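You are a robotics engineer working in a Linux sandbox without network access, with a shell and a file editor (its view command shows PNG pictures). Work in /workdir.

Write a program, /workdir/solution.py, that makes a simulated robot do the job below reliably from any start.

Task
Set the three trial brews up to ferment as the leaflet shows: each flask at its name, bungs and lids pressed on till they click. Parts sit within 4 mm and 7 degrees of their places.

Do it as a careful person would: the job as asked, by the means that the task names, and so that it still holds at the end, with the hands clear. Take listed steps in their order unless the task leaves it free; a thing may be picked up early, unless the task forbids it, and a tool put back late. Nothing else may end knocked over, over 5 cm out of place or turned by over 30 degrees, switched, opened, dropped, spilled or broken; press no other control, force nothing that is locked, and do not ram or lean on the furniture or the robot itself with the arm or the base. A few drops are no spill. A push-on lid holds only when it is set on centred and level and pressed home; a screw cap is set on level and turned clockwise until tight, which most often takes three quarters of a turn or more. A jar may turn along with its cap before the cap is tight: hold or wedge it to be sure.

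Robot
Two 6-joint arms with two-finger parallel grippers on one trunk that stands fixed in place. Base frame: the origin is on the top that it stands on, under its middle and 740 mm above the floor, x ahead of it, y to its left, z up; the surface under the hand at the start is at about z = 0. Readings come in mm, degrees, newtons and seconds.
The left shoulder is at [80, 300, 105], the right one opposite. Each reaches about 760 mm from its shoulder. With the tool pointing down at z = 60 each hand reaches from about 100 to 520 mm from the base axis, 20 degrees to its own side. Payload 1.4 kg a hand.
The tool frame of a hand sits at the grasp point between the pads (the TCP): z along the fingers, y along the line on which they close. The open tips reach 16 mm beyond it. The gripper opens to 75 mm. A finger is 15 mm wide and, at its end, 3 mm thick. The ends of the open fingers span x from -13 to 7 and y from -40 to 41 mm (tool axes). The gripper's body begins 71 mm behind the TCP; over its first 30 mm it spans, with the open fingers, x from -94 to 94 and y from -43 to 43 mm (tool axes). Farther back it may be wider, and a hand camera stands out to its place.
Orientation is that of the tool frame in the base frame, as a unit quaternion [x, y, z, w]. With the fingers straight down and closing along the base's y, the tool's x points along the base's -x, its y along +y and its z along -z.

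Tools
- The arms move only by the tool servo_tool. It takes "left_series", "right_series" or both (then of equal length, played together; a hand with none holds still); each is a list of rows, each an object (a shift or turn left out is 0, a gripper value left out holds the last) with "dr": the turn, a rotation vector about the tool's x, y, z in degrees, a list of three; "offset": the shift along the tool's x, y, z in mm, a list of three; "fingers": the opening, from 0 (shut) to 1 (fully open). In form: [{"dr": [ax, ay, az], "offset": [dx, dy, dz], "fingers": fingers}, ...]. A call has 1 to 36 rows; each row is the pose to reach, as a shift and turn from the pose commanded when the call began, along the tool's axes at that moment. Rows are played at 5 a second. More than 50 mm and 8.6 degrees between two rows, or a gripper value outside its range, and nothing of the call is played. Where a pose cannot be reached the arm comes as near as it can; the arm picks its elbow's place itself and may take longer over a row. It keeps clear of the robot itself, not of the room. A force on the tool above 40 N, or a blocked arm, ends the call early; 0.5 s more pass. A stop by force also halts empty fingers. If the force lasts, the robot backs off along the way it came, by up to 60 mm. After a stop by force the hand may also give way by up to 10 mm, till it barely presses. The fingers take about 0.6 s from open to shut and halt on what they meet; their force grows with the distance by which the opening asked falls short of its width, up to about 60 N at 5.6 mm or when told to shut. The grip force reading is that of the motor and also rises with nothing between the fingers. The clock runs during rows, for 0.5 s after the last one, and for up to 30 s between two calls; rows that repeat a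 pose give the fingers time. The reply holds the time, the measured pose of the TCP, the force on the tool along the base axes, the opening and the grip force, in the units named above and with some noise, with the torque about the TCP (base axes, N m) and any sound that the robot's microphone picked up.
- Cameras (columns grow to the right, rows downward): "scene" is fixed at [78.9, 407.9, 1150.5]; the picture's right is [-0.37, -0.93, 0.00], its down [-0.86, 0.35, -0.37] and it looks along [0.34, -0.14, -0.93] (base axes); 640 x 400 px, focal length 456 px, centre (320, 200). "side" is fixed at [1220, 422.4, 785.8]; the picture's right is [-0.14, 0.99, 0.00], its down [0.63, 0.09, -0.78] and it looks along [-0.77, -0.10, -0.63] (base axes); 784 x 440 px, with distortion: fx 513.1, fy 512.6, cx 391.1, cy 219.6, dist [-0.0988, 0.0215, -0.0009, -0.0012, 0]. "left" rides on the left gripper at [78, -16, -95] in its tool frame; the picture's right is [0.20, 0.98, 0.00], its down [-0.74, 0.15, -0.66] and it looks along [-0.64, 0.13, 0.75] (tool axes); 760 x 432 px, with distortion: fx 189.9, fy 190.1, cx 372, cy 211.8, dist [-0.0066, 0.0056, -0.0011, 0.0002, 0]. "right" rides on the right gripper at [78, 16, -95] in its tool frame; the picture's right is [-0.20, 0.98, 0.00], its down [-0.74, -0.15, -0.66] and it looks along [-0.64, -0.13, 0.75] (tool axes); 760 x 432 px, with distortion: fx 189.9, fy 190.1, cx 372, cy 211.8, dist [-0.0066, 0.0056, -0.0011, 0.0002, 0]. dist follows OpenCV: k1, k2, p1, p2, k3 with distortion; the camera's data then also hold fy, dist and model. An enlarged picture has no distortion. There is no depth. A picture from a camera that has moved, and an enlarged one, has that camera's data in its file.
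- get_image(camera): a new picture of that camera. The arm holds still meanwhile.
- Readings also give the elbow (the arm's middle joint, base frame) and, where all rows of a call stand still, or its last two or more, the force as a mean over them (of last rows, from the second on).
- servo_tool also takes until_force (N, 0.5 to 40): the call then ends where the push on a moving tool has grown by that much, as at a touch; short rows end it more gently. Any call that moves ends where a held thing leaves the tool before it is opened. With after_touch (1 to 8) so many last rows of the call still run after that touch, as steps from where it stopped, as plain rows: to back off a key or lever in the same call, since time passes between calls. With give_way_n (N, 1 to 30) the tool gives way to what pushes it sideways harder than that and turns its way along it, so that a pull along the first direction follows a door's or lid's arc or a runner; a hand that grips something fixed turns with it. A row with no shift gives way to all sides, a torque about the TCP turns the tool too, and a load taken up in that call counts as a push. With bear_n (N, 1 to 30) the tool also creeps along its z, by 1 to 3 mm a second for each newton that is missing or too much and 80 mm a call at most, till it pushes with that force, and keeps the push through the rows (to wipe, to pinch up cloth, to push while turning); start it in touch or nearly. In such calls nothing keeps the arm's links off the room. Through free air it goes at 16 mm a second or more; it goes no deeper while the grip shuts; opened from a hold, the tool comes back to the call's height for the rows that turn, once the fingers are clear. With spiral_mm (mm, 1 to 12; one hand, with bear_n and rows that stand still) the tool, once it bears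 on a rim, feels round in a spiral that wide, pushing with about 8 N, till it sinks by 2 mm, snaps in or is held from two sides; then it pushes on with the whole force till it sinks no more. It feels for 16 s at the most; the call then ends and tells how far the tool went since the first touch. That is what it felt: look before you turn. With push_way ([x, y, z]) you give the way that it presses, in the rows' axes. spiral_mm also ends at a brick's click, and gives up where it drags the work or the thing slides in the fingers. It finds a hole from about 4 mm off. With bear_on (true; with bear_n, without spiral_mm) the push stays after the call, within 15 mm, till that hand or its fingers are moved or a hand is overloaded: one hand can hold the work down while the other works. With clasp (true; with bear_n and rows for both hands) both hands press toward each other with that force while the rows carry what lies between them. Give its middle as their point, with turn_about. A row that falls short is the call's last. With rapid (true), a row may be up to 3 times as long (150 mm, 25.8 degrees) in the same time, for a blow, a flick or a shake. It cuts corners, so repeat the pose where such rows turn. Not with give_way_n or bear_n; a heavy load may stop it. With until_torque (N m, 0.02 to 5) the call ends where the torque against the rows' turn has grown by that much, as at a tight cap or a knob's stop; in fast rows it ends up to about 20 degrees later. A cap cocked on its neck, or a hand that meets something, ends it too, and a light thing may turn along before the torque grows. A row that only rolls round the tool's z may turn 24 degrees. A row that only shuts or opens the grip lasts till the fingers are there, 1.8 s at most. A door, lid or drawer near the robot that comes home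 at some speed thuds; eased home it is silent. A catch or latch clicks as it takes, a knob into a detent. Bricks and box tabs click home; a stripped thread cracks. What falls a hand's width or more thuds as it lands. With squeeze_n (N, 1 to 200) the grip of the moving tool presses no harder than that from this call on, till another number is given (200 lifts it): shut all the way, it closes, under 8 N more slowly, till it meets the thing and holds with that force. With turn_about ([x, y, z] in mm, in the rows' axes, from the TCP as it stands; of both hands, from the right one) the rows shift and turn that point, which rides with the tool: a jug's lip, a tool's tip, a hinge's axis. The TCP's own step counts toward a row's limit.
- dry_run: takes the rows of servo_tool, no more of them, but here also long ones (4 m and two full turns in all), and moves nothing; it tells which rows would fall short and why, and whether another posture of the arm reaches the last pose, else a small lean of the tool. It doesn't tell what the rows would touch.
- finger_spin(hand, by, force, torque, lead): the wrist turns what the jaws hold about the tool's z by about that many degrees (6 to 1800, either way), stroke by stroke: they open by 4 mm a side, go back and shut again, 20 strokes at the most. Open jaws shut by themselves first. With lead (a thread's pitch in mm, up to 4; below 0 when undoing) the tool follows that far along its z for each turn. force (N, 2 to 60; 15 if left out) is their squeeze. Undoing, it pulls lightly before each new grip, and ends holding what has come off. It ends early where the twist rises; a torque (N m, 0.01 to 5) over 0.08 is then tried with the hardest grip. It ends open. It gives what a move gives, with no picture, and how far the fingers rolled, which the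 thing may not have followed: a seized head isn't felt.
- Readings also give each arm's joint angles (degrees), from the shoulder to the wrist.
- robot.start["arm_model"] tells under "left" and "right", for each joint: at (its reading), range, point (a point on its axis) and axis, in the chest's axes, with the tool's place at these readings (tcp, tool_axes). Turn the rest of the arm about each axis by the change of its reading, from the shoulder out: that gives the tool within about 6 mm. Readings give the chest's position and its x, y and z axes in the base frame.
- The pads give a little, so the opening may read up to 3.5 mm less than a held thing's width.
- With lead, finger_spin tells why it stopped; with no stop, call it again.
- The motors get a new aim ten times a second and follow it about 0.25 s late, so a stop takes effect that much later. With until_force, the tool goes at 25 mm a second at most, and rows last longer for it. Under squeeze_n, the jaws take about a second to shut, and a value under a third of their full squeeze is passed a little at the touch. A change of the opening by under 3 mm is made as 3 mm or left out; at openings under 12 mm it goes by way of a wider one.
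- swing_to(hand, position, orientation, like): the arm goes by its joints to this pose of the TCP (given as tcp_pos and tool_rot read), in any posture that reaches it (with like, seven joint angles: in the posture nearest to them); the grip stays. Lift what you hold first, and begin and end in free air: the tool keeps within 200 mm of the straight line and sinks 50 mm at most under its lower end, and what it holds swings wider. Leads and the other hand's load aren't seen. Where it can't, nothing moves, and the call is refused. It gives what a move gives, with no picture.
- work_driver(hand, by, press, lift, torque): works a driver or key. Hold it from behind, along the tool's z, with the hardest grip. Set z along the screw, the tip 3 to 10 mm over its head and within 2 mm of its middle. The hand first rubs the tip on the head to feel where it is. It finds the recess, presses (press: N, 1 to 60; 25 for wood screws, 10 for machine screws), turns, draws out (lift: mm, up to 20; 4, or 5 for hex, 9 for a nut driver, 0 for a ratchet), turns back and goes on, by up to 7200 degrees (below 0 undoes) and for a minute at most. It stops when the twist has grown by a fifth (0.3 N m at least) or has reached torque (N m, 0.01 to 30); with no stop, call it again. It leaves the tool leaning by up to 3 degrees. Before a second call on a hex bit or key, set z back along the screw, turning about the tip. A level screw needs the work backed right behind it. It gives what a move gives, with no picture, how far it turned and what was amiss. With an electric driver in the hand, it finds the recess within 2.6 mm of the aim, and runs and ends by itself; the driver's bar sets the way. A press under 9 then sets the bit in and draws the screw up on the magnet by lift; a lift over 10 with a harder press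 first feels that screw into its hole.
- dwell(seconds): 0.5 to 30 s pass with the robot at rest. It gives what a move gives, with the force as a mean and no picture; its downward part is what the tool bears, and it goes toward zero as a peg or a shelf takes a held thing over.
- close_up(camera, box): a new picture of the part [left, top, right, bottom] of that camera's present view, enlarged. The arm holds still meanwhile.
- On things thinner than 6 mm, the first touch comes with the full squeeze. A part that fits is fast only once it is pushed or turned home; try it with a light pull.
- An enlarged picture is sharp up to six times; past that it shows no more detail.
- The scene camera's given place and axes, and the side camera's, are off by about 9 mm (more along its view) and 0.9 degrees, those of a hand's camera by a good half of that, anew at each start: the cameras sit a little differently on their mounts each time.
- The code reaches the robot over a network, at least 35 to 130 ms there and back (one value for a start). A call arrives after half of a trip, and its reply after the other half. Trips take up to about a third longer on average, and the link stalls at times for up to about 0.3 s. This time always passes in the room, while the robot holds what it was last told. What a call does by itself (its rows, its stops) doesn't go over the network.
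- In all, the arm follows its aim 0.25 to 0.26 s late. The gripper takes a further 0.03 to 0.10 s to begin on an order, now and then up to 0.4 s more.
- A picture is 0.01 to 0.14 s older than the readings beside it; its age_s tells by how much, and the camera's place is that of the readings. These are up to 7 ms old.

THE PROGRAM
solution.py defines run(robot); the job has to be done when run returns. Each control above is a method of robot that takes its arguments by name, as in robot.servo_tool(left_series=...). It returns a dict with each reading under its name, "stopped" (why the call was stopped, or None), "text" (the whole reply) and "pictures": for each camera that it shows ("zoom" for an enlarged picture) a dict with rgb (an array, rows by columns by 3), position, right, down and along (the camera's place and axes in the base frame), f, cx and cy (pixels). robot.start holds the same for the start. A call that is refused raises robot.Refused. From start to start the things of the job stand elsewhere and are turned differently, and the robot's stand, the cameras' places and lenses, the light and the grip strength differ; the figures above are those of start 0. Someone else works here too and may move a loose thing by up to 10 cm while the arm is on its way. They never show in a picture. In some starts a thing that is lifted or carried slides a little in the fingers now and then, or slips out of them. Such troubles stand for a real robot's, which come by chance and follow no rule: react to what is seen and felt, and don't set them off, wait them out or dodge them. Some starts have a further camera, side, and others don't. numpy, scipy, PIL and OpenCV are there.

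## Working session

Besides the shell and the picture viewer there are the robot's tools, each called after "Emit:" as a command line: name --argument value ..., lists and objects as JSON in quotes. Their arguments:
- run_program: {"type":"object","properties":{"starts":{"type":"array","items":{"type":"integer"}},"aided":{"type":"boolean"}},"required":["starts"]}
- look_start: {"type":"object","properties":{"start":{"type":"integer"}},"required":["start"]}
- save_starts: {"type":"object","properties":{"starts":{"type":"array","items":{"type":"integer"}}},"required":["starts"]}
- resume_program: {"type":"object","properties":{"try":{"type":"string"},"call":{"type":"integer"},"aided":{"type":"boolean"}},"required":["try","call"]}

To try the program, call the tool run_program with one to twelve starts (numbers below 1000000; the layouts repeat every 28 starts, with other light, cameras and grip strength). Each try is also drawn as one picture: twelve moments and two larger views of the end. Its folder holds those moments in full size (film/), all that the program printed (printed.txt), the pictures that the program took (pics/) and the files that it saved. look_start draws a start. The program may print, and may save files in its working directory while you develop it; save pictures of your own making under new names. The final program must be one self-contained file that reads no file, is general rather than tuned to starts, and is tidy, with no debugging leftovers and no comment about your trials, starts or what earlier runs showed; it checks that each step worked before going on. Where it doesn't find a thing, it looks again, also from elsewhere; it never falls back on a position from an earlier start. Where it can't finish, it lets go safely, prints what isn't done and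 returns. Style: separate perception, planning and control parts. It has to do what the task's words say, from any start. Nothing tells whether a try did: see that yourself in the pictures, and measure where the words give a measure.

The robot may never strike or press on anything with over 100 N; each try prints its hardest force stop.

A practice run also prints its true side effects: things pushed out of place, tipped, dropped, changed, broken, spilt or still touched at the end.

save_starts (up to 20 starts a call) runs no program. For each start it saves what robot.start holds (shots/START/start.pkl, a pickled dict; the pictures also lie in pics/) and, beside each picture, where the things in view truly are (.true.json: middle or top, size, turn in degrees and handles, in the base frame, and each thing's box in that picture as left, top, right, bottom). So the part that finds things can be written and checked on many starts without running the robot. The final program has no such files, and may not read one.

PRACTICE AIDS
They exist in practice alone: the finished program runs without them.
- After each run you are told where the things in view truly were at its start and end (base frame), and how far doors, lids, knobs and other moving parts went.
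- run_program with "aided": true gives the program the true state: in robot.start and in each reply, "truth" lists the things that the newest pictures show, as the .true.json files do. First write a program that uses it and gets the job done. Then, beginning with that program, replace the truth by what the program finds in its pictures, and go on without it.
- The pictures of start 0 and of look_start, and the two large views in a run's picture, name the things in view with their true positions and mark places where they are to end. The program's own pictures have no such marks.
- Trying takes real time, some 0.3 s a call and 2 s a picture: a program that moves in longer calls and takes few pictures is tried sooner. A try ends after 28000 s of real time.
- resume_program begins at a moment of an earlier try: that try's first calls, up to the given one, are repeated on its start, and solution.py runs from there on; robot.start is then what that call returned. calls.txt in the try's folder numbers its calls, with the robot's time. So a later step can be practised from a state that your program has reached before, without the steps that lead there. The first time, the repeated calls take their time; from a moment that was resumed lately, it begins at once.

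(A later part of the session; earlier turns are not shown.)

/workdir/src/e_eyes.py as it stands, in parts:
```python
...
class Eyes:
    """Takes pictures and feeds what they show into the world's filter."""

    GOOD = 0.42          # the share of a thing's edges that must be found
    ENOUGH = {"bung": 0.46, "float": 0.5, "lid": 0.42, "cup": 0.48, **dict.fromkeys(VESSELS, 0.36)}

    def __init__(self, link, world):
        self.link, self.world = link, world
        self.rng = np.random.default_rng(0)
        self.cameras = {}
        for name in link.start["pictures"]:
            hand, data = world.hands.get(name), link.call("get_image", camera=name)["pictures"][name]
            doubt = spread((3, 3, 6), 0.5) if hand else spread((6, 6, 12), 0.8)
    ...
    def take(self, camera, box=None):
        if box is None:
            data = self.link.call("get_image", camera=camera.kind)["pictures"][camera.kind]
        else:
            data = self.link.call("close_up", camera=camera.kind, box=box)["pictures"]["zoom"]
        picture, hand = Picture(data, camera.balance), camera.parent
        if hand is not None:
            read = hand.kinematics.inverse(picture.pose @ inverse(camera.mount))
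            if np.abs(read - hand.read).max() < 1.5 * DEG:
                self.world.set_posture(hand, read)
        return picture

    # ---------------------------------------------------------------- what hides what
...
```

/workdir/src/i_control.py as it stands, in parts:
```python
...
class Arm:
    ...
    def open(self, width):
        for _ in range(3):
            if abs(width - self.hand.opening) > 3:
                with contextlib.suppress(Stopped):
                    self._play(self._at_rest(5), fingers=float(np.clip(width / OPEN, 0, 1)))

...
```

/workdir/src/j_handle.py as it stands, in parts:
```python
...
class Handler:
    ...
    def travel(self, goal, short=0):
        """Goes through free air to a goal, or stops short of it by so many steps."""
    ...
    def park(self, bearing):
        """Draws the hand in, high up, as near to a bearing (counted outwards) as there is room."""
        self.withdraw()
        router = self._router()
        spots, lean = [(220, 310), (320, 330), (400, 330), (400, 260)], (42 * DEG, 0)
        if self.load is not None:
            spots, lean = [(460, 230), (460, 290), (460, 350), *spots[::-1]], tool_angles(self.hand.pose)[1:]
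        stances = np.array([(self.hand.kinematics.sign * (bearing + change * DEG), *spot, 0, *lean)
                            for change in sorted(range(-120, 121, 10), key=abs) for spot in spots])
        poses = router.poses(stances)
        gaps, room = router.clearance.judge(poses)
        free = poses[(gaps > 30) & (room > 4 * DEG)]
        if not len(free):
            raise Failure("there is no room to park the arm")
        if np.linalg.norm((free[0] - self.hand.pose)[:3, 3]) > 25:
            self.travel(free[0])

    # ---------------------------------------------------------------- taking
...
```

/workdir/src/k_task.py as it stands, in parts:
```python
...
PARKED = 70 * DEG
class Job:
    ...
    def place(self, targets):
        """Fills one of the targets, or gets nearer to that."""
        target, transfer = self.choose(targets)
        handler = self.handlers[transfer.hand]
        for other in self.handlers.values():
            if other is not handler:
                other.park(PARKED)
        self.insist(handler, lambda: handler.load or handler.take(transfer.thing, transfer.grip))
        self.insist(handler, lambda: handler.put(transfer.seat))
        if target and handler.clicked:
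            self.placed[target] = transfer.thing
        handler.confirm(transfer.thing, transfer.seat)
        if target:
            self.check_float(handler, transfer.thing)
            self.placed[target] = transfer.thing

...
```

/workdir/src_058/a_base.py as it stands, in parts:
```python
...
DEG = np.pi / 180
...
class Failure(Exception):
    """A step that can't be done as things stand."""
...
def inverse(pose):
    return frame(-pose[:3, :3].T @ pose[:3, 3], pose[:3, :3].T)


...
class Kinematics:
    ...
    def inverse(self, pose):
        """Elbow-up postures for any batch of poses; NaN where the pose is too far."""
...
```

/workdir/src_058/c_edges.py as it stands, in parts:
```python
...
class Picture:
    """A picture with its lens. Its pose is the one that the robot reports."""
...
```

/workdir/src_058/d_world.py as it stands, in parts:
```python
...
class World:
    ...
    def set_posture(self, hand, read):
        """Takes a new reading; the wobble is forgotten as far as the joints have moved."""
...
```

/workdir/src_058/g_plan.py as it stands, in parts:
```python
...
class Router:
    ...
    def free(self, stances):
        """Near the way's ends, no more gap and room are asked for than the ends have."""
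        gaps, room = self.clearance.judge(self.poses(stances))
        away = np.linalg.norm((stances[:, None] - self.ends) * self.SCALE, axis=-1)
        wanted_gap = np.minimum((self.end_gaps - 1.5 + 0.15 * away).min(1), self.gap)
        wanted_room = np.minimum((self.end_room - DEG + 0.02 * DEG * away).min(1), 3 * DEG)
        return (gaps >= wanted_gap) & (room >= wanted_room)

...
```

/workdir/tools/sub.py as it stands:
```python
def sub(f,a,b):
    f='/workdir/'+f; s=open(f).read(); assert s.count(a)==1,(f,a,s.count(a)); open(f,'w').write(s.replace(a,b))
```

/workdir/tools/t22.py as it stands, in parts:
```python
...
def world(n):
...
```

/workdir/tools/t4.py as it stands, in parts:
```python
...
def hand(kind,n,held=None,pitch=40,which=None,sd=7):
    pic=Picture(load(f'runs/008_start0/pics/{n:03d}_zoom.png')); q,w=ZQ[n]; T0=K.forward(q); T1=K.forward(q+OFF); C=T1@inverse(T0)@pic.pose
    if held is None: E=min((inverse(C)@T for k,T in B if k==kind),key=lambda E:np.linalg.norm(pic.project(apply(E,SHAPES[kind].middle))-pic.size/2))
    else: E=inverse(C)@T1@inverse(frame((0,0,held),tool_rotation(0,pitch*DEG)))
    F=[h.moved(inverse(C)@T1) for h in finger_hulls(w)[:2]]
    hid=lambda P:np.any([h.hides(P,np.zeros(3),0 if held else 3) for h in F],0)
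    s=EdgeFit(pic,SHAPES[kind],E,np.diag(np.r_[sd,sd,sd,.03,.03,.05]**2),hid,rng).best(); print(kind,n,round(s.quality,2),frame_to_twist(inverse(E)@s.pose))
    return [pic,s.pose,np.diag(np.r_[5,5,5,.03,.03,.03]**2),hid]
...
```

```bash
cd /workdir && cat src/g_plan.py; cat tools/sub.py; grep -n "white" src/*.py | head -30
```

```text
# ======================================================================================
# PLANNING: clearance
# ======================================================================================

class Fence:
    """The area that the arms keep over: where things and robot stood at first, and some way round,
    but not behind the leaflet, where there may be a wall."""

    def __init__(self, world):
        feet = [hull.corners for hand in world.hands.values() for hull in foot_hulls(hand.kinematics)]
        things = [apply(thing.pose, thing.shape.corners) for thing in world.things]
        points = np.vstack(feet + things + [hand.home for hand in world.hands.values()])
        self.lines = lines = ConvexHull(points[:, :2]).equations
        allowance = 250.0
        if world.all("leaflet") and world.all("stand"):
            across = world.one("leaflet").pose[:2, 1]
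            back = across * np.sign(across @ (world.one("leaflet").pose[:2, 3] - world.one("stand").pose[:2, 3]))
            allowance = np.where(lines[:, :2] @ back > 0.85, 25.0, allowance)
        self.normals, self.offsets = lines[:, :2], lines[:, 2] - allowance

    def on_bench(self, points):
        """Whether there is surely bench under each point."""
        return (points[:, :2] @ self.lines[:, :2].T + self.lines[:, 2]).max(1) < -30

    def gaps(self, balls):
        return -((balls[..., :2] @ self.normals.T + self.offsets).max(-1) + balls[..., 3]).max(-1)


class Clearance:
    """How near an arm comes to everything else, for batches of tool poses."""

    FAR = 40.0
    FINGER_SKIN = [(s, hull.skin(14)) for s, hull in FINGER_HULLS]
    BODY_SKIN = GRIPPER_BODY.skin(28)

    def __init__(self, world, hand, opening, places=None, close=(), load=None, alone=False):
        """places: poses that some things are to be taken at (None: gone); close: things that the
        fingertips, like the table, may come up to; load: points of a held thing in tool axes;
        alone: whether the other arm will have made way."""
        self.hand, self.fence, self.berth, places = hand, world.fence, world.berth, places or {}
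        fingers = np.concatenate([points + (0, s * opening / 2, 0) for s, points in self.FINGER_SKIN])
        points = np.concatenate([fingers, self.BODY_SKIN] + ([] if load is None else [load]))
        self.tool = np.concatenate([np.c_[points, np.zeros(len(points))], camera_balls(hand.kinematics)])
        count = len(self.tool) + len(LINK_BALLS)
        self.sparse = np.r_[0:len(self.tool) - 6:6, len(self.tool) - 6:count]
        self.tips = np.zeros(count, bool)
        self.tips[:len(fingers)] = bool(close) & (fingers[:, 2] > -45)
        whole, tool_only = np.ones(count, bool), np.arange(count) < len(self.tool)
        self.things, self.guarded = [(hull, whole) for hull in MAST], [(hull, whole) for hull in MAST]
        for thing in world.things:
            pose = places.get(thing, thing.pose)
            if pose is not None and (thing in places or thing.parent is not hand):
                self.things += [(hull.moved(pose), ~(self.tips & (thing in close))) for hull in thing.shape.hulls]
        other = next(other for other in world.hands.values() if other is not hand)
        kept_out = whole.copy()
        kept_out[:len(points)] = False
        kept_out[:len(fingers)] = (fingers[:, 0] > -26) & (np.abs(fingers[:, 2] + 33) < 34)
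        for owner, exposed in ((hand, tool_only), (other, whole)):
            self.things += [(hull, exposed) for hull in foot_hulls(owner.kinematics)]
            self.guarded += [(hull, exposed & kept_out) for hull in keep_out(owner.kinematics)]
        self.other_links = link_balls(other.kinematics, other.read)[None, :1 if alone else None]
        if not alone:
            tool = Hull(np.concatenate([fingers, self.BODY_SKIN, camera_balls(other.kinematics)[:, :3]]))
            self.things.append((tool.moved(other.pose), whole))
            self.guarded.append((tool.moved(other.kinematics.forward(other.read)), whole))

    def _balls(self, poses, links):
        tool = self.tool[:, :3] @ poses[:, :3, :3].transpose(0, 2, 1) + poses[:, None, :3, 3]
        tool = np.concatenate([tool, np.broadcast_to(self.tool[:, 3:], tool.shape[:2] + (1,))], -1)
        return np.concatenate([tool, links], 1)

    def true_gaps(self, postures):
        """The least gap to things, bench and fence."""
        balls = self._balls(self.hand.misplacement @ self.hand.kinematics.forward(postures), self.hand.balls(postures))
        gaps = [self._hull_gaps(balls, self.things), (balls[:, ~self.tips, 2] - balls[:, ~self.tips, 3]).min(1)]
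        return np.min(gaps + ([self.fence.gaps(balls[:, self.sparse])] if self.fence else []), axis=0)

    def guarded_gaps(self, postures):
        """The least gap to what the robot itself keeps clear of; it goes by its readings."""
        kinematics, readings = self.hand.kinematics, postures - self.hand.errors[0]
        links = link_balls(kinematics, readings)
        balls = self._balls(kinematics.forward(readings), links)
        return np.min([self._hull_gaps(balls, self.guarded),
                       self._ball_gaps(balls[:, self.sparse[:-len(LINK_BALLS)]], links[:, :5]) - 10,
                       self._ball_gaps(balls[:, self.sparse], self.other_links) - 30], axis=0) - self.berth

    def _hull_gaps(self, balls, obstacles):
        centres, radii = np.ascontiguousarray(balls.transpose(2, 0, 1)[:3]), balls[0, :, 3]
        lows, highs = centres - radii - self.FAR, centres + radii + self.FAR
        lowest, highest, gaps = lows.min(2), highs.max(2), np.full(len(balls), self.FAR)
        for hull, exposed in obstacles:
            low, high = hull.corners.min(0)[:, None], hull.corners.max(0)[:, None]
            poses = np.flatnonzero(((lowest < high) & (highest > low)).all(0))
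            near = ((lows[:, poses] < high[..., None]) & (highs[:, poses] > low[..., None])).all(0) & exposed
            rows, columns = np.nonzero(near)
            np.minimum.at(gaps, poses[rows], hull.distance(balls[poses[rows], columns, :3]) - radii[columns])
        return gaps

    @staticmethod
    def _ball_gaps(some, others):
        apart = np.linalg.norm(some[:, :, None, :3] - others[:, None, :, :3], axis=-1)
        return (apart - some[:, :, None, 3] - others[:, None, :, 3]).min((1, 2))

    def judge(self, poses, push=0.0):
        """The gap and the joints' room at each pose; both are below 0 where it can't be reached.

        push: a downward force for which the motors must be able to aim ahead.
        """
        postures = self.hand.posture_for(poses)
        gaps, room = np.full(len(poses), -1.0), self.hand.room(postures)
        reached = np.flatnonzero(room > 0)
        for batch in (reached[k:k + 200] for k in range(0, len(reached), 200)):
            gaps[batch] = np.minimum(self.true_gaps(postures[batch]), self.guarded_gaps(postures[batch]))
            if push:
                aims = np.array([q + self.hand.kinematics.lag_for(q, -push * UP) for q in postures[batch]])
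                room[batch] = np.minimum(room[batch], self.hand.room(aims) + 2 * DEG)
                gaps[batch] = np.minimum(gaps[batch], self.guarded_gaps(aims))
        return gaps, room


# ======================================================================================
# PLANNING: ways through the air
# ======================================================================================

class Router:
    """Finds a way for a tool that stays about as level as it is at the way's ends.

    A stance is (bearing, radius, height, heading less bearing, pitch, bank), seen from the arm's foot.
    """

    SCALE = np.array([400.0, 1, 1, 220, 220, 220])
    GAP = 22.0

    def __init__(self, clearance, rng, sway):
        """sway: how far the pitch may stray on the way."""
        self.clearance, self.rng, self.sway = clearance, rng, sway
        self.foot = clearance.hand.kinematics.base

    def stance(self, pose):
        x, y, z = pose[:3, 3] - self.foot
        bearing, (heading, pitch, bank) = np.arctan2(y, x), tool_angles(pose)
        return np.array([bearing, np.hypot(x, y), z, wrap(heading - bearing), pitch, bank])

    def poses(self, stances):
        bearing, radius, height, swing, pitch, bank = stances.T
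        positions = np.c_[radius * np.cos(bearing), radius * np.sin(bearing), height] + self.foot
        return frame(positions, tool_rotation(bearing + swing, pitch, bank))

    def line(self, start, end, step):
        count = int(np.linalg.norm((end - start) * self.SCALE) / step) + 1
        return start + np.linspace(0, 1, count + 1)[:, None] * (end - start)

    def free(self, stances):
        """Near the way's ends, no more gap and room are asked for than the ends have."""
        gaps, room = self.clearance.judge(self.poses(stances))
        away = np.linalg.norm((stances[:, None] - self.ends) * self.SCALE, axis=-1)
        wanted_gap = np.minimum((self.end_gaps - 1.5 + 0.15 * away).min(1), self.gap)
        wanted_room = np.minimum((self.end_room - DEG + 0.02 * DEG * away).min(1), 3 * DEG)
        return (gaps >= wanted_gap) & (room >= wanted_room)

    def passable(self, start, end):
        return self.free(self.line(start, end, 14)).all()

    def way(self, start, end):
        """The corners of a free way between two poses, as stances."""
        self.ends = np.array([self.stance(start), self.stance(end)])
        self.end_gaps, self.end_room = self.clearance.judge(self.poses(self.ends))
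        for self.gap, count in ((self.GAP, 300), (self.GAP, 900), (0.5 * self.GAP, 1200)):
            if self.passable(*self.ends):
                return self.ends
            corners = self._search(np.vstack([self.ends, self._samples(count)]))
            if corners is not None:
                return self._straighten(corners)
        raise Failure("there is no free way for the arm")

    def _samples(self, count):
        share = np.clip(self.rng.uniform(-0.35, 1.35, (3 * count, 1)), 0, 1)
        scatter = self.rng.standard_normal((3 * count, 6)) * self.rng.uniform(0.1, 1, (3 * count, 1))
        stances = self.ends[0] + share * (self.ends[1] - self.ends[0]) + scatter * (0.35, 130, 0, 0.4, 0.35, 0)
        stances[:, 2] += np.abs(scatter[:, 2]) * 170
        stances[:, 4] = np.clip(stances[:, 4], self.ends[:, 4].min() - self.sway, self.ends[:, 4].max() + self.sway)
        stances = stances[self.clearance.hand.room(self.clearance.hand.posture_for(self.poses(stances))) > 0][:count]
        return stances[self.free(stances)]

    def _search(self, nodes):
        """The shortest and lowest way over a graph whose edges are tested only when they are wanted."""
        scaled = nodes * self.SCALE
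        lengths = np.linalg.norm(scaled[:, None] - scaled, axis=-1)
        linked = lengths <= np.sort(lengths, axis=1)[:, [min(14, len(nodes) - 1)]]
        linked[:2] |= lengths[:2] < 200
        costs = lengths * (1 + (nodes[:, None, 2] + nodes[:, 2]) / 600) * (linked | linked.T)
        passed = set()
        for _ in range(250):
            before = dijkstra(costs, indices=1, return_predecessors=True)[1]
            if before[0] < 0:
                return None
            route = [0]
            while route[-1] != 1:
                route.append(before[route[-1]])
            for a, b in itertools.pairwise(route):
                if (a, b) not in passed and not self.passable(nodes[a], nodes[b]):
                    costs[a, b] = costs[b, a] = 0
                    break
                passed.add((a, b))
            else:
                return nodes[route]
        return None

    def _straighten(self, corners):
        kept = [0]
        while kept[-1] < len(corners) - 1:
            kept.append(next(k for k in range(len(corners) - 1, kept[-1], -1)
                             if k == kept[-1] + 1 or self.passable(corners[kept[-1]], corners[k])))
        return corners[kept]


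def sub(f,a,b):
    f='/workdir/'+f; s=open(f).read(); assert s.count(a)==1,(f,a,s.count(a)); open(f,'w').write(s.replace(a,b))
src/b_shapes.py:19:    "white": ((192, 190, 185), 0.04, 0.0),
src/b_shapes.py:232:                                     MATERIAL_INDEX["white"], ANY, seen) for s in (-1, 1)])
src/b_shapes.py:321:    "cup": Shape([Lathe([(0, 0, "white", ""), (3.2, 0, "white", "o|"), (4.8, 3.5, "white", "|"), (4.8, 22, "white", ""),
src/b_shapes.py:322:                         (11, 22, "any", "|"), (17, 28, "white", "o|"), (17, 84, "white", "o"),
src/b_shapes.py:323:                         (14, 84, "white", "o"), (14, 30, "white", "")])],
src/b_shapes.py:330:                   Lathe([(0, 96, "white", ""), (3.2, 96, "white", "o|"), (4.8, 100, "white", "|"),
src/b_shapes.py:331:                          (4.8, 116, "white", ""), (8, 116, "white", "o|"), (8, 120, "white", "o"),
src/b_shapes.py:332:                          (4.8, 120, "white", "")], (TUBE_SPAN, 0))],
src/d_world.py:201:        whiten = (vectors * np.sqrt(np.maximum(values, 0))).T
src/d_world.py:205:            miss = whiten @ (twist - frame_to_twist(inverse(pose) @ believed))
src/d_world.py:206:            effect = whiten @ jacobian
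```

```bash
cd /workdir && cut -c1-130 runs/068_start4/log.txt | grep -v "round\| miss " | grep -v " fit " | head -60; cat tools/dev.py
```

```text
fingers left True
fingers right True
[16 t14] survey
 missing ['leaflet']
 [34 t14] park L 1.22
 [35 t22] park R -0.52
 missing ['leaflet']
 [42 t24] park L -0.52
 [43 t31] park R 0.52
 missing ['leaflet']
 [50 t35] park L 0.44
 [51 t40] park R 0.00
 missing []
== checkpoint 57 placed 0 real 83 wait 74
[57 t42] place water:wa ginger:gi plum:pl cider:ci
 chose ('water', 'water') 1.03 [686.8 421.8]
 [57 t42] park R 1.22
  FAIL park there is no free way for the arm
[57 t42] recover there is no free way for the arm
[57 t42] place water:wa ginger:gi plum:pl cider:ci
 chose ('water', 'water') 1.03 [686.8 421.8]
 [57 t42] park R 1.22
  FAIL park there is no free way for the arm
[57 t42] recover there is no free way for the arm
[57 t42] place water:wa ginger:gi plum:pl cider:ci
 chose ('water', 'water') 1.03 [686.8 421.8]
 [57 t42] park R 1.22
  FAIL park there is no free way for the arm
[57 t42] recover there is no free way for the arm
[57 t42] place water:wa ginger:gi plum:pl cider:ci
 chose ('water', 'water') 1.03 [686.8 421.8]
 [57 t42] park R 1.22
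  FAIL park there is no free way for the arm
[57 t42] recover there is no free way for the arm
[57 t42] place water:wa ginger:gi plum:pl cider:ci
 chose ('water', 'water') 1.03 [686.8 421.8]
 [57 t42] park R 1.22
  FAIL park there is no free way for the arm
[57 t42] recover there is no free way for the arm
[57 t42] place water:wa ginger:gi plum:pl cider:ci
 chose ('water', 'water') 1.03 [686.8 421.8]
 [57 t42] park R 1.22
  FAIL park there is no free way for the arm
[57 t42] recover there is no free way for the arm
[57 t42] place water:wa ginger:gi plum:pl cider:ci
 chose ('water', 'water') 1.03 [686.8 421.8]
 [57 t42] park R 1.22
  FAIL park there is no free way for the arm
[57 t42] recover there is no free way for the arm
[57 t42] place water:wa ginger:gi plum:pl cider:ci
 chose ('water', 'water') 1.03 [686.8 421.8]
 [57 t42] park R 1.22
  FAIL park there is no free way for the arm
[57 t42] recover there is no free way for the arm
[57 t42] place water:wa ginger:gi plum:pl cider:ci
 chose ('water', 'water') 1.03 [686.8 421.8]
 [57 t42] park R 1.22
  FAIL park there is no free way for the arm
[57 t42] recover there is no free way for the arm
[57 t42] place water:wa ginger:gi plum:pl cider:ci
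import sys,json,pickle,glob,time
exec(''.join(open(f).read() for f in sorted(glob.glob('/workdir/src/[a-y]_*.py'))))
np.set_printoptions(precision=2,suppress=True,linewidth=180)
def load(path):
    d=json.load(open(path[:-4]+'.json')); d['rgb']=cv2.imread(path)[:,:,::-1].copy(); return d
def draw(pic,items,scale=1,img=None):
    if img is None: img=cv2.resize(np.clip(pic.rgb,0,255).astype(np.uint8),None,fx=scale,fy=scale,interpolation=cv2.INTER_CUBIC)
    for shape,pose,col in items:
        if getattr(shape,'pieces',1):
            o=shape.outline(inverse(pose)[:3,3]); P=apply(pose,o.points[o.seen])
        else: P=apply(pose,shape.corners)
        P=P[pic.contains(P)]
        for u in (pic.project(P)+.5)*scale-.5: cv2.circle(img,(int(u[0]*16),int(u[1]*16)),16 if getattr(shape,'pieces',1) else 64,col,-1,cv2.LINE_AA,4)
    return img
def grid(imgs,cols,path,w=None):
    if w: imgs=[cv2.resize(i,(w,int(i.shape[0]*w/i.shape[1])),interpolation=cv2.INTER_AREA) for i in imgs]
    H=max(i.shape[0] for i in imgs);W=max(i.shape[1] for i in imgs);rows=(len(imgs)+cols-1)//cols
    s=np.zeros((H*rows,W*cols,3),np.uint8)
    for k,i in enumerate(imgs): s[k//cols*H:k//cols*H+i.shape[0],k%cols*W:k%cols*W+i.shape[1]]=i
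    cv2.imwrite(path,s[:,:,::-1])
KIND={'flask stand':'stand','cider flask':'cider','plum wine flask':'plum','ginger beer flask':'ginger','catch jar':'water','airlock cup':'cup','airlock float':'float','bored bung':'bung','airlock lid':'lid','airlock holder':'holder','blow-off tube':'tube','leaflet':'leaflet'}
def true_bodies(s):
    sys.path.insert(0,'/workdir/tools'); from truth import things
    out=[]
    for t in things(s):
        k=KIND[t['name']]; y=t['yaw']*DEG; p=np.array([*t['centre'][:2],t['foot_top_z'][0]])
        if k=='tube': y+=np.pi; p=p-46.3*np.array([np.cos(y),np.sin(y),0])
        out.append((k,upright(p,y)))
    return out
class _U(pickle.Unpickler):
    def persistent_load(s, p): return None if p in ('robot','none') else SHAPES[p[6:]] if p[:6] == 'shape:' else globals()[p[6:]]
def checkpoint(path): return _U(open(path,'rb')).load()
def picture_at(run, job, side='left', which=-1):
    cam=job.eyes.cameras[side]; want=(cam.parent.kinematics.forward(cam.parent.read)@cam.mount)[:3,3]
    fs=[f for f in sorted(glob.glob(run+'/pics/*zoom.json')) if np.linalg.norm(json.load(open(f))['position']-want)<.4]
    return Picture(load(fs[which][:-5]+'.png'),cam.balance), fs
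def pic_of(run,n,job,side='left'):
    """the first close-up of the hand camera after move n"""
    k=Kinematics(side); cam=job.eyes.cameras[side]; m=[m for m in pickle.load(open(f'{run}/moves.pkl','rb')) if m['n']<=n and m['side']==side][-1]
    J={f:json.load(open(f))['position'] for f in sorted(glob.glob(f'{run}/pics/*zoom.json'))}; want=(k.forward(m['read'])@cam.mount)[:3,3]
    f=min(J,key=lambda f:np.linalg.norm(J[f]-want)); return Picture(load(f[:-5]+'.png'),cam.balance),m,f
def pic_files(run):
    """call number -> json file of its picture (whole tries only)"""
    calls=[int(l.split()[0]) for l in open(run+'/calls.txt') if l.split()[-1] in ('get_image','close_up')]
    fs=sorted((f for f in glob.glob(run+'/pics/*.json') if 'true' not in f and int(f.split('/')[-1].split('_')[0])>0),key=lambda f:int(f.split('/')[-1].split('_')[0]))
    return dict(zip(calls,fs))
def pic_at(run,n,balance=np.ones(3)): return Picture(load(pic_files(run)[n][:-5]+'.png'),balance)
```

```bash
cd /workdir && cat > /tmp/e1.py <<'EOF'
exec(open('tools/sub.py').read())
sub('src/j_handle.py','''[(220, 310), (320, 330), (400, 330), (400, 260)], (42 * DEG, 0)''','''[(220, 310), (320, 330), (400, 330), (400, 260), (130, 340)], (42 * DEG, 0)''')
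sub('src/j_handle.py','''(460, 350), *spots[::-1]]''','''(460, 350), *spots[3::-1]]''')
sub('src/j_handle.py','''        if not len(free):
            raise Failure("there is no room to park the arm")
        if np.linalg.norm((free[0] - self.hand.pose)[:3, 3]) > 25:
            self.travel(free[0])
''','''        distances = np.linalg.norm((free - self.hand.pose)[:, :3, 3], axis=1)
        for index in dict.fromkeys([0, distances.argmin()] if len(free) else []):
            with contextlib.suppress(Failure):
                return self.travel(free[index]) if distances[index] > 25 else None
        raise Failure("there is no room to park the arm")
''')
sub('src/k_task.py','''            if other is not handler:
                other.park(PARKED)
''','''            if other is not handler:
                with contextlib.suppress(Failure):
                    other.park(PARKED)
''')
sub('src/b_shapes.py','''"white": ((192, 190, 185), 0.04, 0.0)''','''"white": ((179, 187, 191), 0.05, 0.0)''')
sub('src/e_eyes.py','''"cup": 0.48''','''"cup": 0.42''')
sub('src/e_eyes.py','''        picture, hand = Picture(data, camera.balance), camera.parent
        if hand is not None:
            read = hand.kinematics.inverse(picture.pose @ inverse(camera.mount))
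            if np.abs(read - hand.read).max() < 1.5 * DEG:
                self.world.set_posture(hand, read)
        return picture
''','''        return Picture(data, camera.balance)
''')
EOF
python3 /tmp/e1.py; grep -n "mount\|picture.pose\|lens.pose" src/*.py; sed -n 1,110p src/b_shapes.py
```

```text
src/e_eyes.py:10:        self.mount = self.lens.pose if hand is None else inverse(hand.kinematics.forward(hand.read)) @ self.lens.pose
src/e_eyes.py:12:        super().__init__(name, self.mount, hand)
# ======================================================================================
# MODEL: the things
# ======================================================================================

# Colour under neutral light, how far its hue may stray, and the least share of its saturation.
MATERIALS = {
    "any": ((128, 128, 128), 9.0, 1.0),
    "sheen": ((128, 128, 128), 9.0, 1.0),
    "table": ((135, 160, 178), 0.035, 0.3),
    "red": ((165, 62, 44), 0.06, 0.6),
    "yellow": ((210, 178, 42), 0.06, 0.45),
    "green": ((66, 138, 66), 0.05, 0.45),
    "blue": ((70, 108, 185), 0.05, 0.6),
    "cider": ((195, 128, 30), 0.06, 0.5),
    "plum": ((112, 32, 56), 0.07, 0.45),
    "ginger": ((192, 186, 138), 0.035, 0.5),
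    "water": ((160, 192, 215), 0.04, 0.3),
    "paper": ((214, 208, 188), 0.035, 0.2),
    "white": ((179, 187, 191), 0.05, 0.0),
    "wood": ((178, 134, 76), 0.045, 0.6),
    "dark": ((78, 80, 84), 0.05, 0.0),
}
MATERIAL_INDEX = {name: i for i, name in enumerate(MATERIALS)}
ANY, SHEEN = MATERIAL_INDEX["any"], MATERIAL_INDEX["sheen"]


class Outline:
    """Samples of a thing's edges in its own axes.

    Each has a point, a tangent, a direction into the face that is seen beside it, that face's
    material, the material on the other side (ANY for the background) and whether it is seen.
    """

    FIELDS = ("points", "tangents", "inward", "inner", "outer", "seen")

    def __init__(self, points, tangents, inward, inner, outer, seen):
        count = len(points)
        self.points = np.asarray(points, float)
        self.tangents = np.broadcast_to(tangents, (count, 3))
        self.inward = np.broadcast_to(inward, (count, 3))
        self.inner = np.broadcast_to(inner, count)
        self.outer = np.broadcast_to(outer, count)
        self.seen = np.broadcast_to(seen, count)

    @classmethod
    def join(cls, outlines):
        return cls(*(np.concatenate([getattr(o, name) for o in outlines]) for name in cls.FIELDS))

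    def pick(self, mask):
        return Outline(*(getattr(self, name)[mask] for name in self.FIELDS))


class Hull:
    """A convex solid, as the planes round some points."""

    def __init__(self, corners, planes=None):
        self.corners = np.asarray(corners, float)
        if planes is None:
            planes = np.unique(ConvexHull(self.corners).equations.round(5), axis=0)
        self.planes = planes

    def skin(self, step):
        """Points along the solid's edges and across its faces, about step apart."""
        triangles = self.corners[ConvexHull(self.corners).simplices]
        ends = np.concatenate([triangles[:, [0, 1]], triangles[:, [1, 2]], triangles[:, [0, 2]]])
        share = np.linspace(0, 1, 13)[:, None, None]
        points = np.concatenate([self.corners, (share * ends[:, 0] + (1 - share) * ends[:, 1]).reshape(-1, 3)])
        return points[np.unique(np.floor(points / step), axis=0, return_index=True)[1]]

    def moved(self, pose):
        normals = self.planes[:, :3] @ pose[:3, :3].T
        return Hull(apply(pose, self.corners), np.c_[normals, self.planes[:, 3] - normals @ pose[:3, 3]])

    def distance(self, points):
        """Distance from outside; a little short of the truth beside edges."""
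        return ((self.planes[:, :3] @ points.T).T + self.planes[:, 3]).max(-1)

    def hides(self, points, eye, margin=0.0):
        """Whether the solid, grown by margin, lies between each point and the eye."""
        start = self.planes[:, :3] @ eye + self.planes[:, 3] - margin
        slope = (points - eye) @ self.planes[:, :3].T
        cut = -start / np.where(np.abs(slope) < 1e-9, 1e-9, slope)
        enter = np.where(slope < 0, cut, 0).max(1)
        leave = np.where(slope >= 0, cut, 1).min(1)
        return enter < leave


def box_hull(low, high):
    return Hull(list(itertools.product(*zip(low, high))))


def ring(radius, height, count=10, share=1.0):
    """Points on a level circle, or on the share of it that lies towards x."""
    angles = (np.arange(count) + 0.5 - count / 2) * 2 * np.pi * share / count
    return np.c_[radius * np.cos(angles), radius * np.sin(angles), np.full(count, height)]


def round_hull(rings, centre=(0, 0)):
    angles = np.arange(16) * np.pi / 8
    return Hull([(centre[0] + r * np.cos(a), centre[1] + r * np.sin(a), z) for r, z in rings for a in angles])


class Lathe:
    """A turned shape. Each row is (radius, height, material of the face that follows, use).

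    The rows run from the bottom outwards, up, and inwards. In use, "o" says that the ring at
    the row is a usable edge and "|" that the face after it has a usable silhouette.
    """

    def __init__(self, rows, centre=(0, 0), step=3.0):
```

```bash
cd /workdir && cut -c1-130 runs/068_start45/log.txt | grep -v "round\| miss " | awk '/checkpoint 424/{f=1} f' | head -120
```

```text
== checkpoint 424 placed 5 real 671 wait 620
[424 t436] place bung:pl bung:ci
 chose ('bung', 'plum') 1.1 [219.6   5.5]
 [424 t436] park R 1.22
 [424 t436] take L bung h-53/p30
  [430] left bung 85/86 at [219.7   5.8   0. ] tilt 0.0
  [433] left bung 88/87 at [219.7   5.8   0. ] tilt 0.0
  [435] left bung 87/87 at [219.7   5.8   0. ] tilt 0.0
  [437] left bung 87/87 at [219.7   5.8   0. ] tilt 0.0
  [438] shut 28.4 36.1
  [439] left bung 80/81 at [16.2  1.2 34.7] tilt 0.2 w 28.4
  [441] left bung 77/78 at [16.1  1.3 34.8] tilt 0.2 w 28.3
 [441 t458] put L on plum
  leaving 0.81 h-3/p30
  [447] side plum 74/74, bung 85/84 off [ 1.3  0.6 37.6] tilt [ 0.5 -0.1] w 28.3
  [448] left plum 73/73, bung 78/78 off [ 1.3  0.7 37.6] tilt [ 0.5 -0.1] w 28.3
  [450] left plum 72/72, bung 76/76 off [-2.5  0.6 27.7] tilt [0.8 0.2] w 35.6
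  [452] left plum 72/72, bung 75/75 off [-1.6  0.8 23.8] tilt [ 0.6 -0.4] w 35.8
  [454] left plum 71/71, bung 76/76 off [-1.9  0.3 22.9] tilt [0.3 0.2] w 35.8
  [456] left plum 71/71, bung 75/75 off [-1.1 -0.  22.1] tilt [0.4 0.1] w 35.8
  [456 t476] _lower L on plum h-3/p30
   [458] left plum 71/71, bung 74/74 off [-0.4 -0.  13.7] tilt [-0.1  0.1] w 35.8
   [459] bear 8.4 [472.2 276.7 186.3] F [2.9, -0.5, 3.0]
   [459] press 8.4 [472.2 276.7 186.3] F [2.9, -0.5, 3.0]
   [460] left plum 61/61, bung 79/80 off [-3.1 -0.5  1.3] tilt [2.1 0.1] w 35.8
  [460 t480] _fasten L on plum 
   [461] bear 11.2 [473.7 275.8 185. ] F [2.0, -0.1, 12.5]
   [461] press 11.2 [473.7 275.8 185. ] F [2.0, -0.1, 12.5]
   [462] left plum 62/62, bung 76/75 off [-0.7 -0.4 -0.2] tilt [0.4 0.1] w 35.8
   [463] bear 0.0 [472.7 274.9 184.8] F [-3.1, -0.3, -3.0]
   [465] left plum 62/62, bung 80/80 off [-0.6  1.   1.7] tilt [-0. -0.] w 35.8
   [467] bear 11.2 [473.7 275.9 185.2] F [0.6, 0.2, 10.6]
   [467] press 11.2 [473.7 275.9 185.2] F [0.6, 0.2, 10.6]
   [468] left plum 61/61, bung 79/79 off [-1.   1.2  0.2] tilt [ 0.5 -0.2] w 35.8
   [469] bear 0.0 [473.2 275.3 184.8] F [-0.2, 0.0, 0.6]
   [471] left plum 62/62, bung 79/79 off [-1.1 -0.6  0.1] tilt [0.2 0.1] w 35.8
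   [473] left plum 64/64, bung 83/83 off [-0.3 -0.5  2.1] tilt [0.3 0.1] w 35.8
   [475] bear 11.2 [473.5 278.6 185.3] F [2.1, -0.2, 12.5]
   [475] press 11.2 [473.5 278.6 185.3] F [2.1, -0.2, 12.5]
   [476] left plum 61/62, bung 80/81 off [-1.3 -0.1  0.4] tilt [0.4 0.1] w 35.8
  [476 t502] _let_go L on plum h-25/p30
   [477] bear 0.0 [473.3 276.8 185.1] F [-1.0, -0.4, -0.5]
  true [('stand', [443, 260, 12], -142, 0), ('flask', [477, 280, 86], -147, 0), (' bung', [476, 280, 161], -128, 0)]
 [478 t506] confirm L bung on plum
  [480] left plum 60/60, bung 87/86 at [  1.1  -0.1 139.3] tilt 0.1
  FAIL confirm the bung doesn't sit as it should
[480 t509] recover the bung doesn't sit as it should
[480 t509] place bung:pl bung:ci
 chose ('bung', 'plum') 1.18 [476.3 278.2]
 [480 t509] park R 1.22
 [480 t509] take L bung h-0/p35
  [485] left bung 92/92 at [  0.9  -0.2 139. ] tilt 0.1
  [488] left bung 91/92 at [  1.   -0.2 139.1] tilt 0.1
  !! 489 ['heard: snap']
  [489] shut 36.6 40.8
  [490] left bung 78/77 at [14.9  1.3 30.4] tilt 0.3 w 36.6
  [492] left plum 62/63 at [-39.2   5.2   7.7] tilt 0.2
  [493] left bung 86/78 at [14.8  1.3 30.5] tilt 1.7 w 36.6
  [495] left plum NO 15/25 at [-39.2   5.2   7.7] tilt 0.2
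  [496] left bung 69/69 at [13.3  1.5 31.4] tilt 1.4 w 36.5
  [498] left plum NO 17/25 at [-39.2   5.2   7.7] tilt 0.2
  [499] left bung 71/71 at [13.3  1.5 31.4] tilt 5.4 w 36.5
  [501] left plum NO 15/24 at [-39.2   5.2   7.7] tilt 0.2
  [502] left bung 72/72 at [13.2  1.5 31.4] tilt 5.4 w 36.5
 [502 t531] put L on plum
  leaving 0.96 h-1/p29
  [507] side plum NO 8/37, bung 58/82 off [-10.8   3.4  18.4] tilt [ 5.6 -5.7] w 36.5
  [508] left plum NO 17/27, bung 67/65 off [-10.5   1.4  17.4] tilt [ 4.9 -1.4] w 36.5
  [509] side plum NO 8/35 at [-39.2   5.2   7.7] tilt 0.2
  [509 t533] _let_go L on plum h-1/p29
   [510] bear 0.0 [466.3 277.3 198.2] F [-0.6, -0.3, -1.9]
  true [('stand', [443, 260, 12], -142, 0)]
 [511 t538] confirm L bung on plum
  [513] left plum NO 10/10, bung NO 3/4 at [ 10.1  -0.9 139. ] tilt 5.1
  [514] side plum NO 4/9, bung NO 1/1 at [ 10.1  -0.9 139. ] tilt 5.1
  FAIL confirm the plum isn't where it was
[514 t540] recover the plum isn't where it was
 [514 t540] find plum
  [516] fit stand [437. 268.] (0.15, 123)
  [516] fit stand [437. 268.] (0.62, 117)
  again scene stand True [442.7 258.6]
  [518] fit plum [515. 106.] (0.11, 205)
  [519] fit plum [565. 115.] (0.16, 213)
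  [520] fit plum [631. 140.] (0.13, 224)
  [521] fit plum [548.  70.] (0.13, 213)
  [522] fit cider [607.  54.] (0.19, 222)
  [523] fit ginger [564.  13.] (0.14, 217)
  [524] fit ginger [757. 210.] (0.14, 195)
  [525] fit ginger [515. -42.] (0.17, 213)
  again scene plum False [477.1 278.2]
  [527] fit stand [461. 280.] (0.15, 161)
  [527] fit stand [461. 280.] (0.53, 149)
  again right stand True [440.5 258.7]
  [528] right plum NO 10/12 at [-39.2   5.2   7.7] tilt 0.1
  [530] fit plum [551.  86.] (0.12, 268)
  [531] fit plum [497.  55.] (0.11, 266)
  [532] fit plum [445.  36.] (0.15, 251)
  [533] fit ginger [978. 610.] (0.16, 273)
  [534] fit ginger [1061.  550.] (0.15, 232)
  [535] fit ginger [1020.  657.] (0.18, 232)
  [536] fit cider [1055.  624.] (0.18, 272)
  again right plum False [474.8 278.3]
  [538] fit stand [471. 438.] (0.04, 252)
  [538] fit stand [471. 438.] (0.05, 252)
  [539] fit stand [640. 175.] (0.07, 190)
  [539] fit stand [640. 175.] (0.09, 207)
  [540] fit stand [858. 419.] (0.05, 184)
  [540] fit stand [858. 419.] (0.05, 185)
  [541] fit stand [747. 692.] (0.15, 252)
  [541] fit stand [747. 692.] (0.15, 252)
  again left stand False [440.5 258.7]
  [543] fit plum [540. 142.] (0.15, 245)
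  [544] fit plum [594. 177.] (0.18, 252)
  [545] fit ginger [698. 755.] (0.11, 270)
  [546] fit ginger [744. 774.] (0.14, 270)
  [547] fit ginger [773. 827.] (0.12, 272)
  [548] fit ginger [809. 874.] (0.13, 272)
  again left plum False [474.8 278.3]
  [550] fit stand [455. 248.] (0.18, 252)
  [550] fit stand [455. 248.] (0.64, 252)
```

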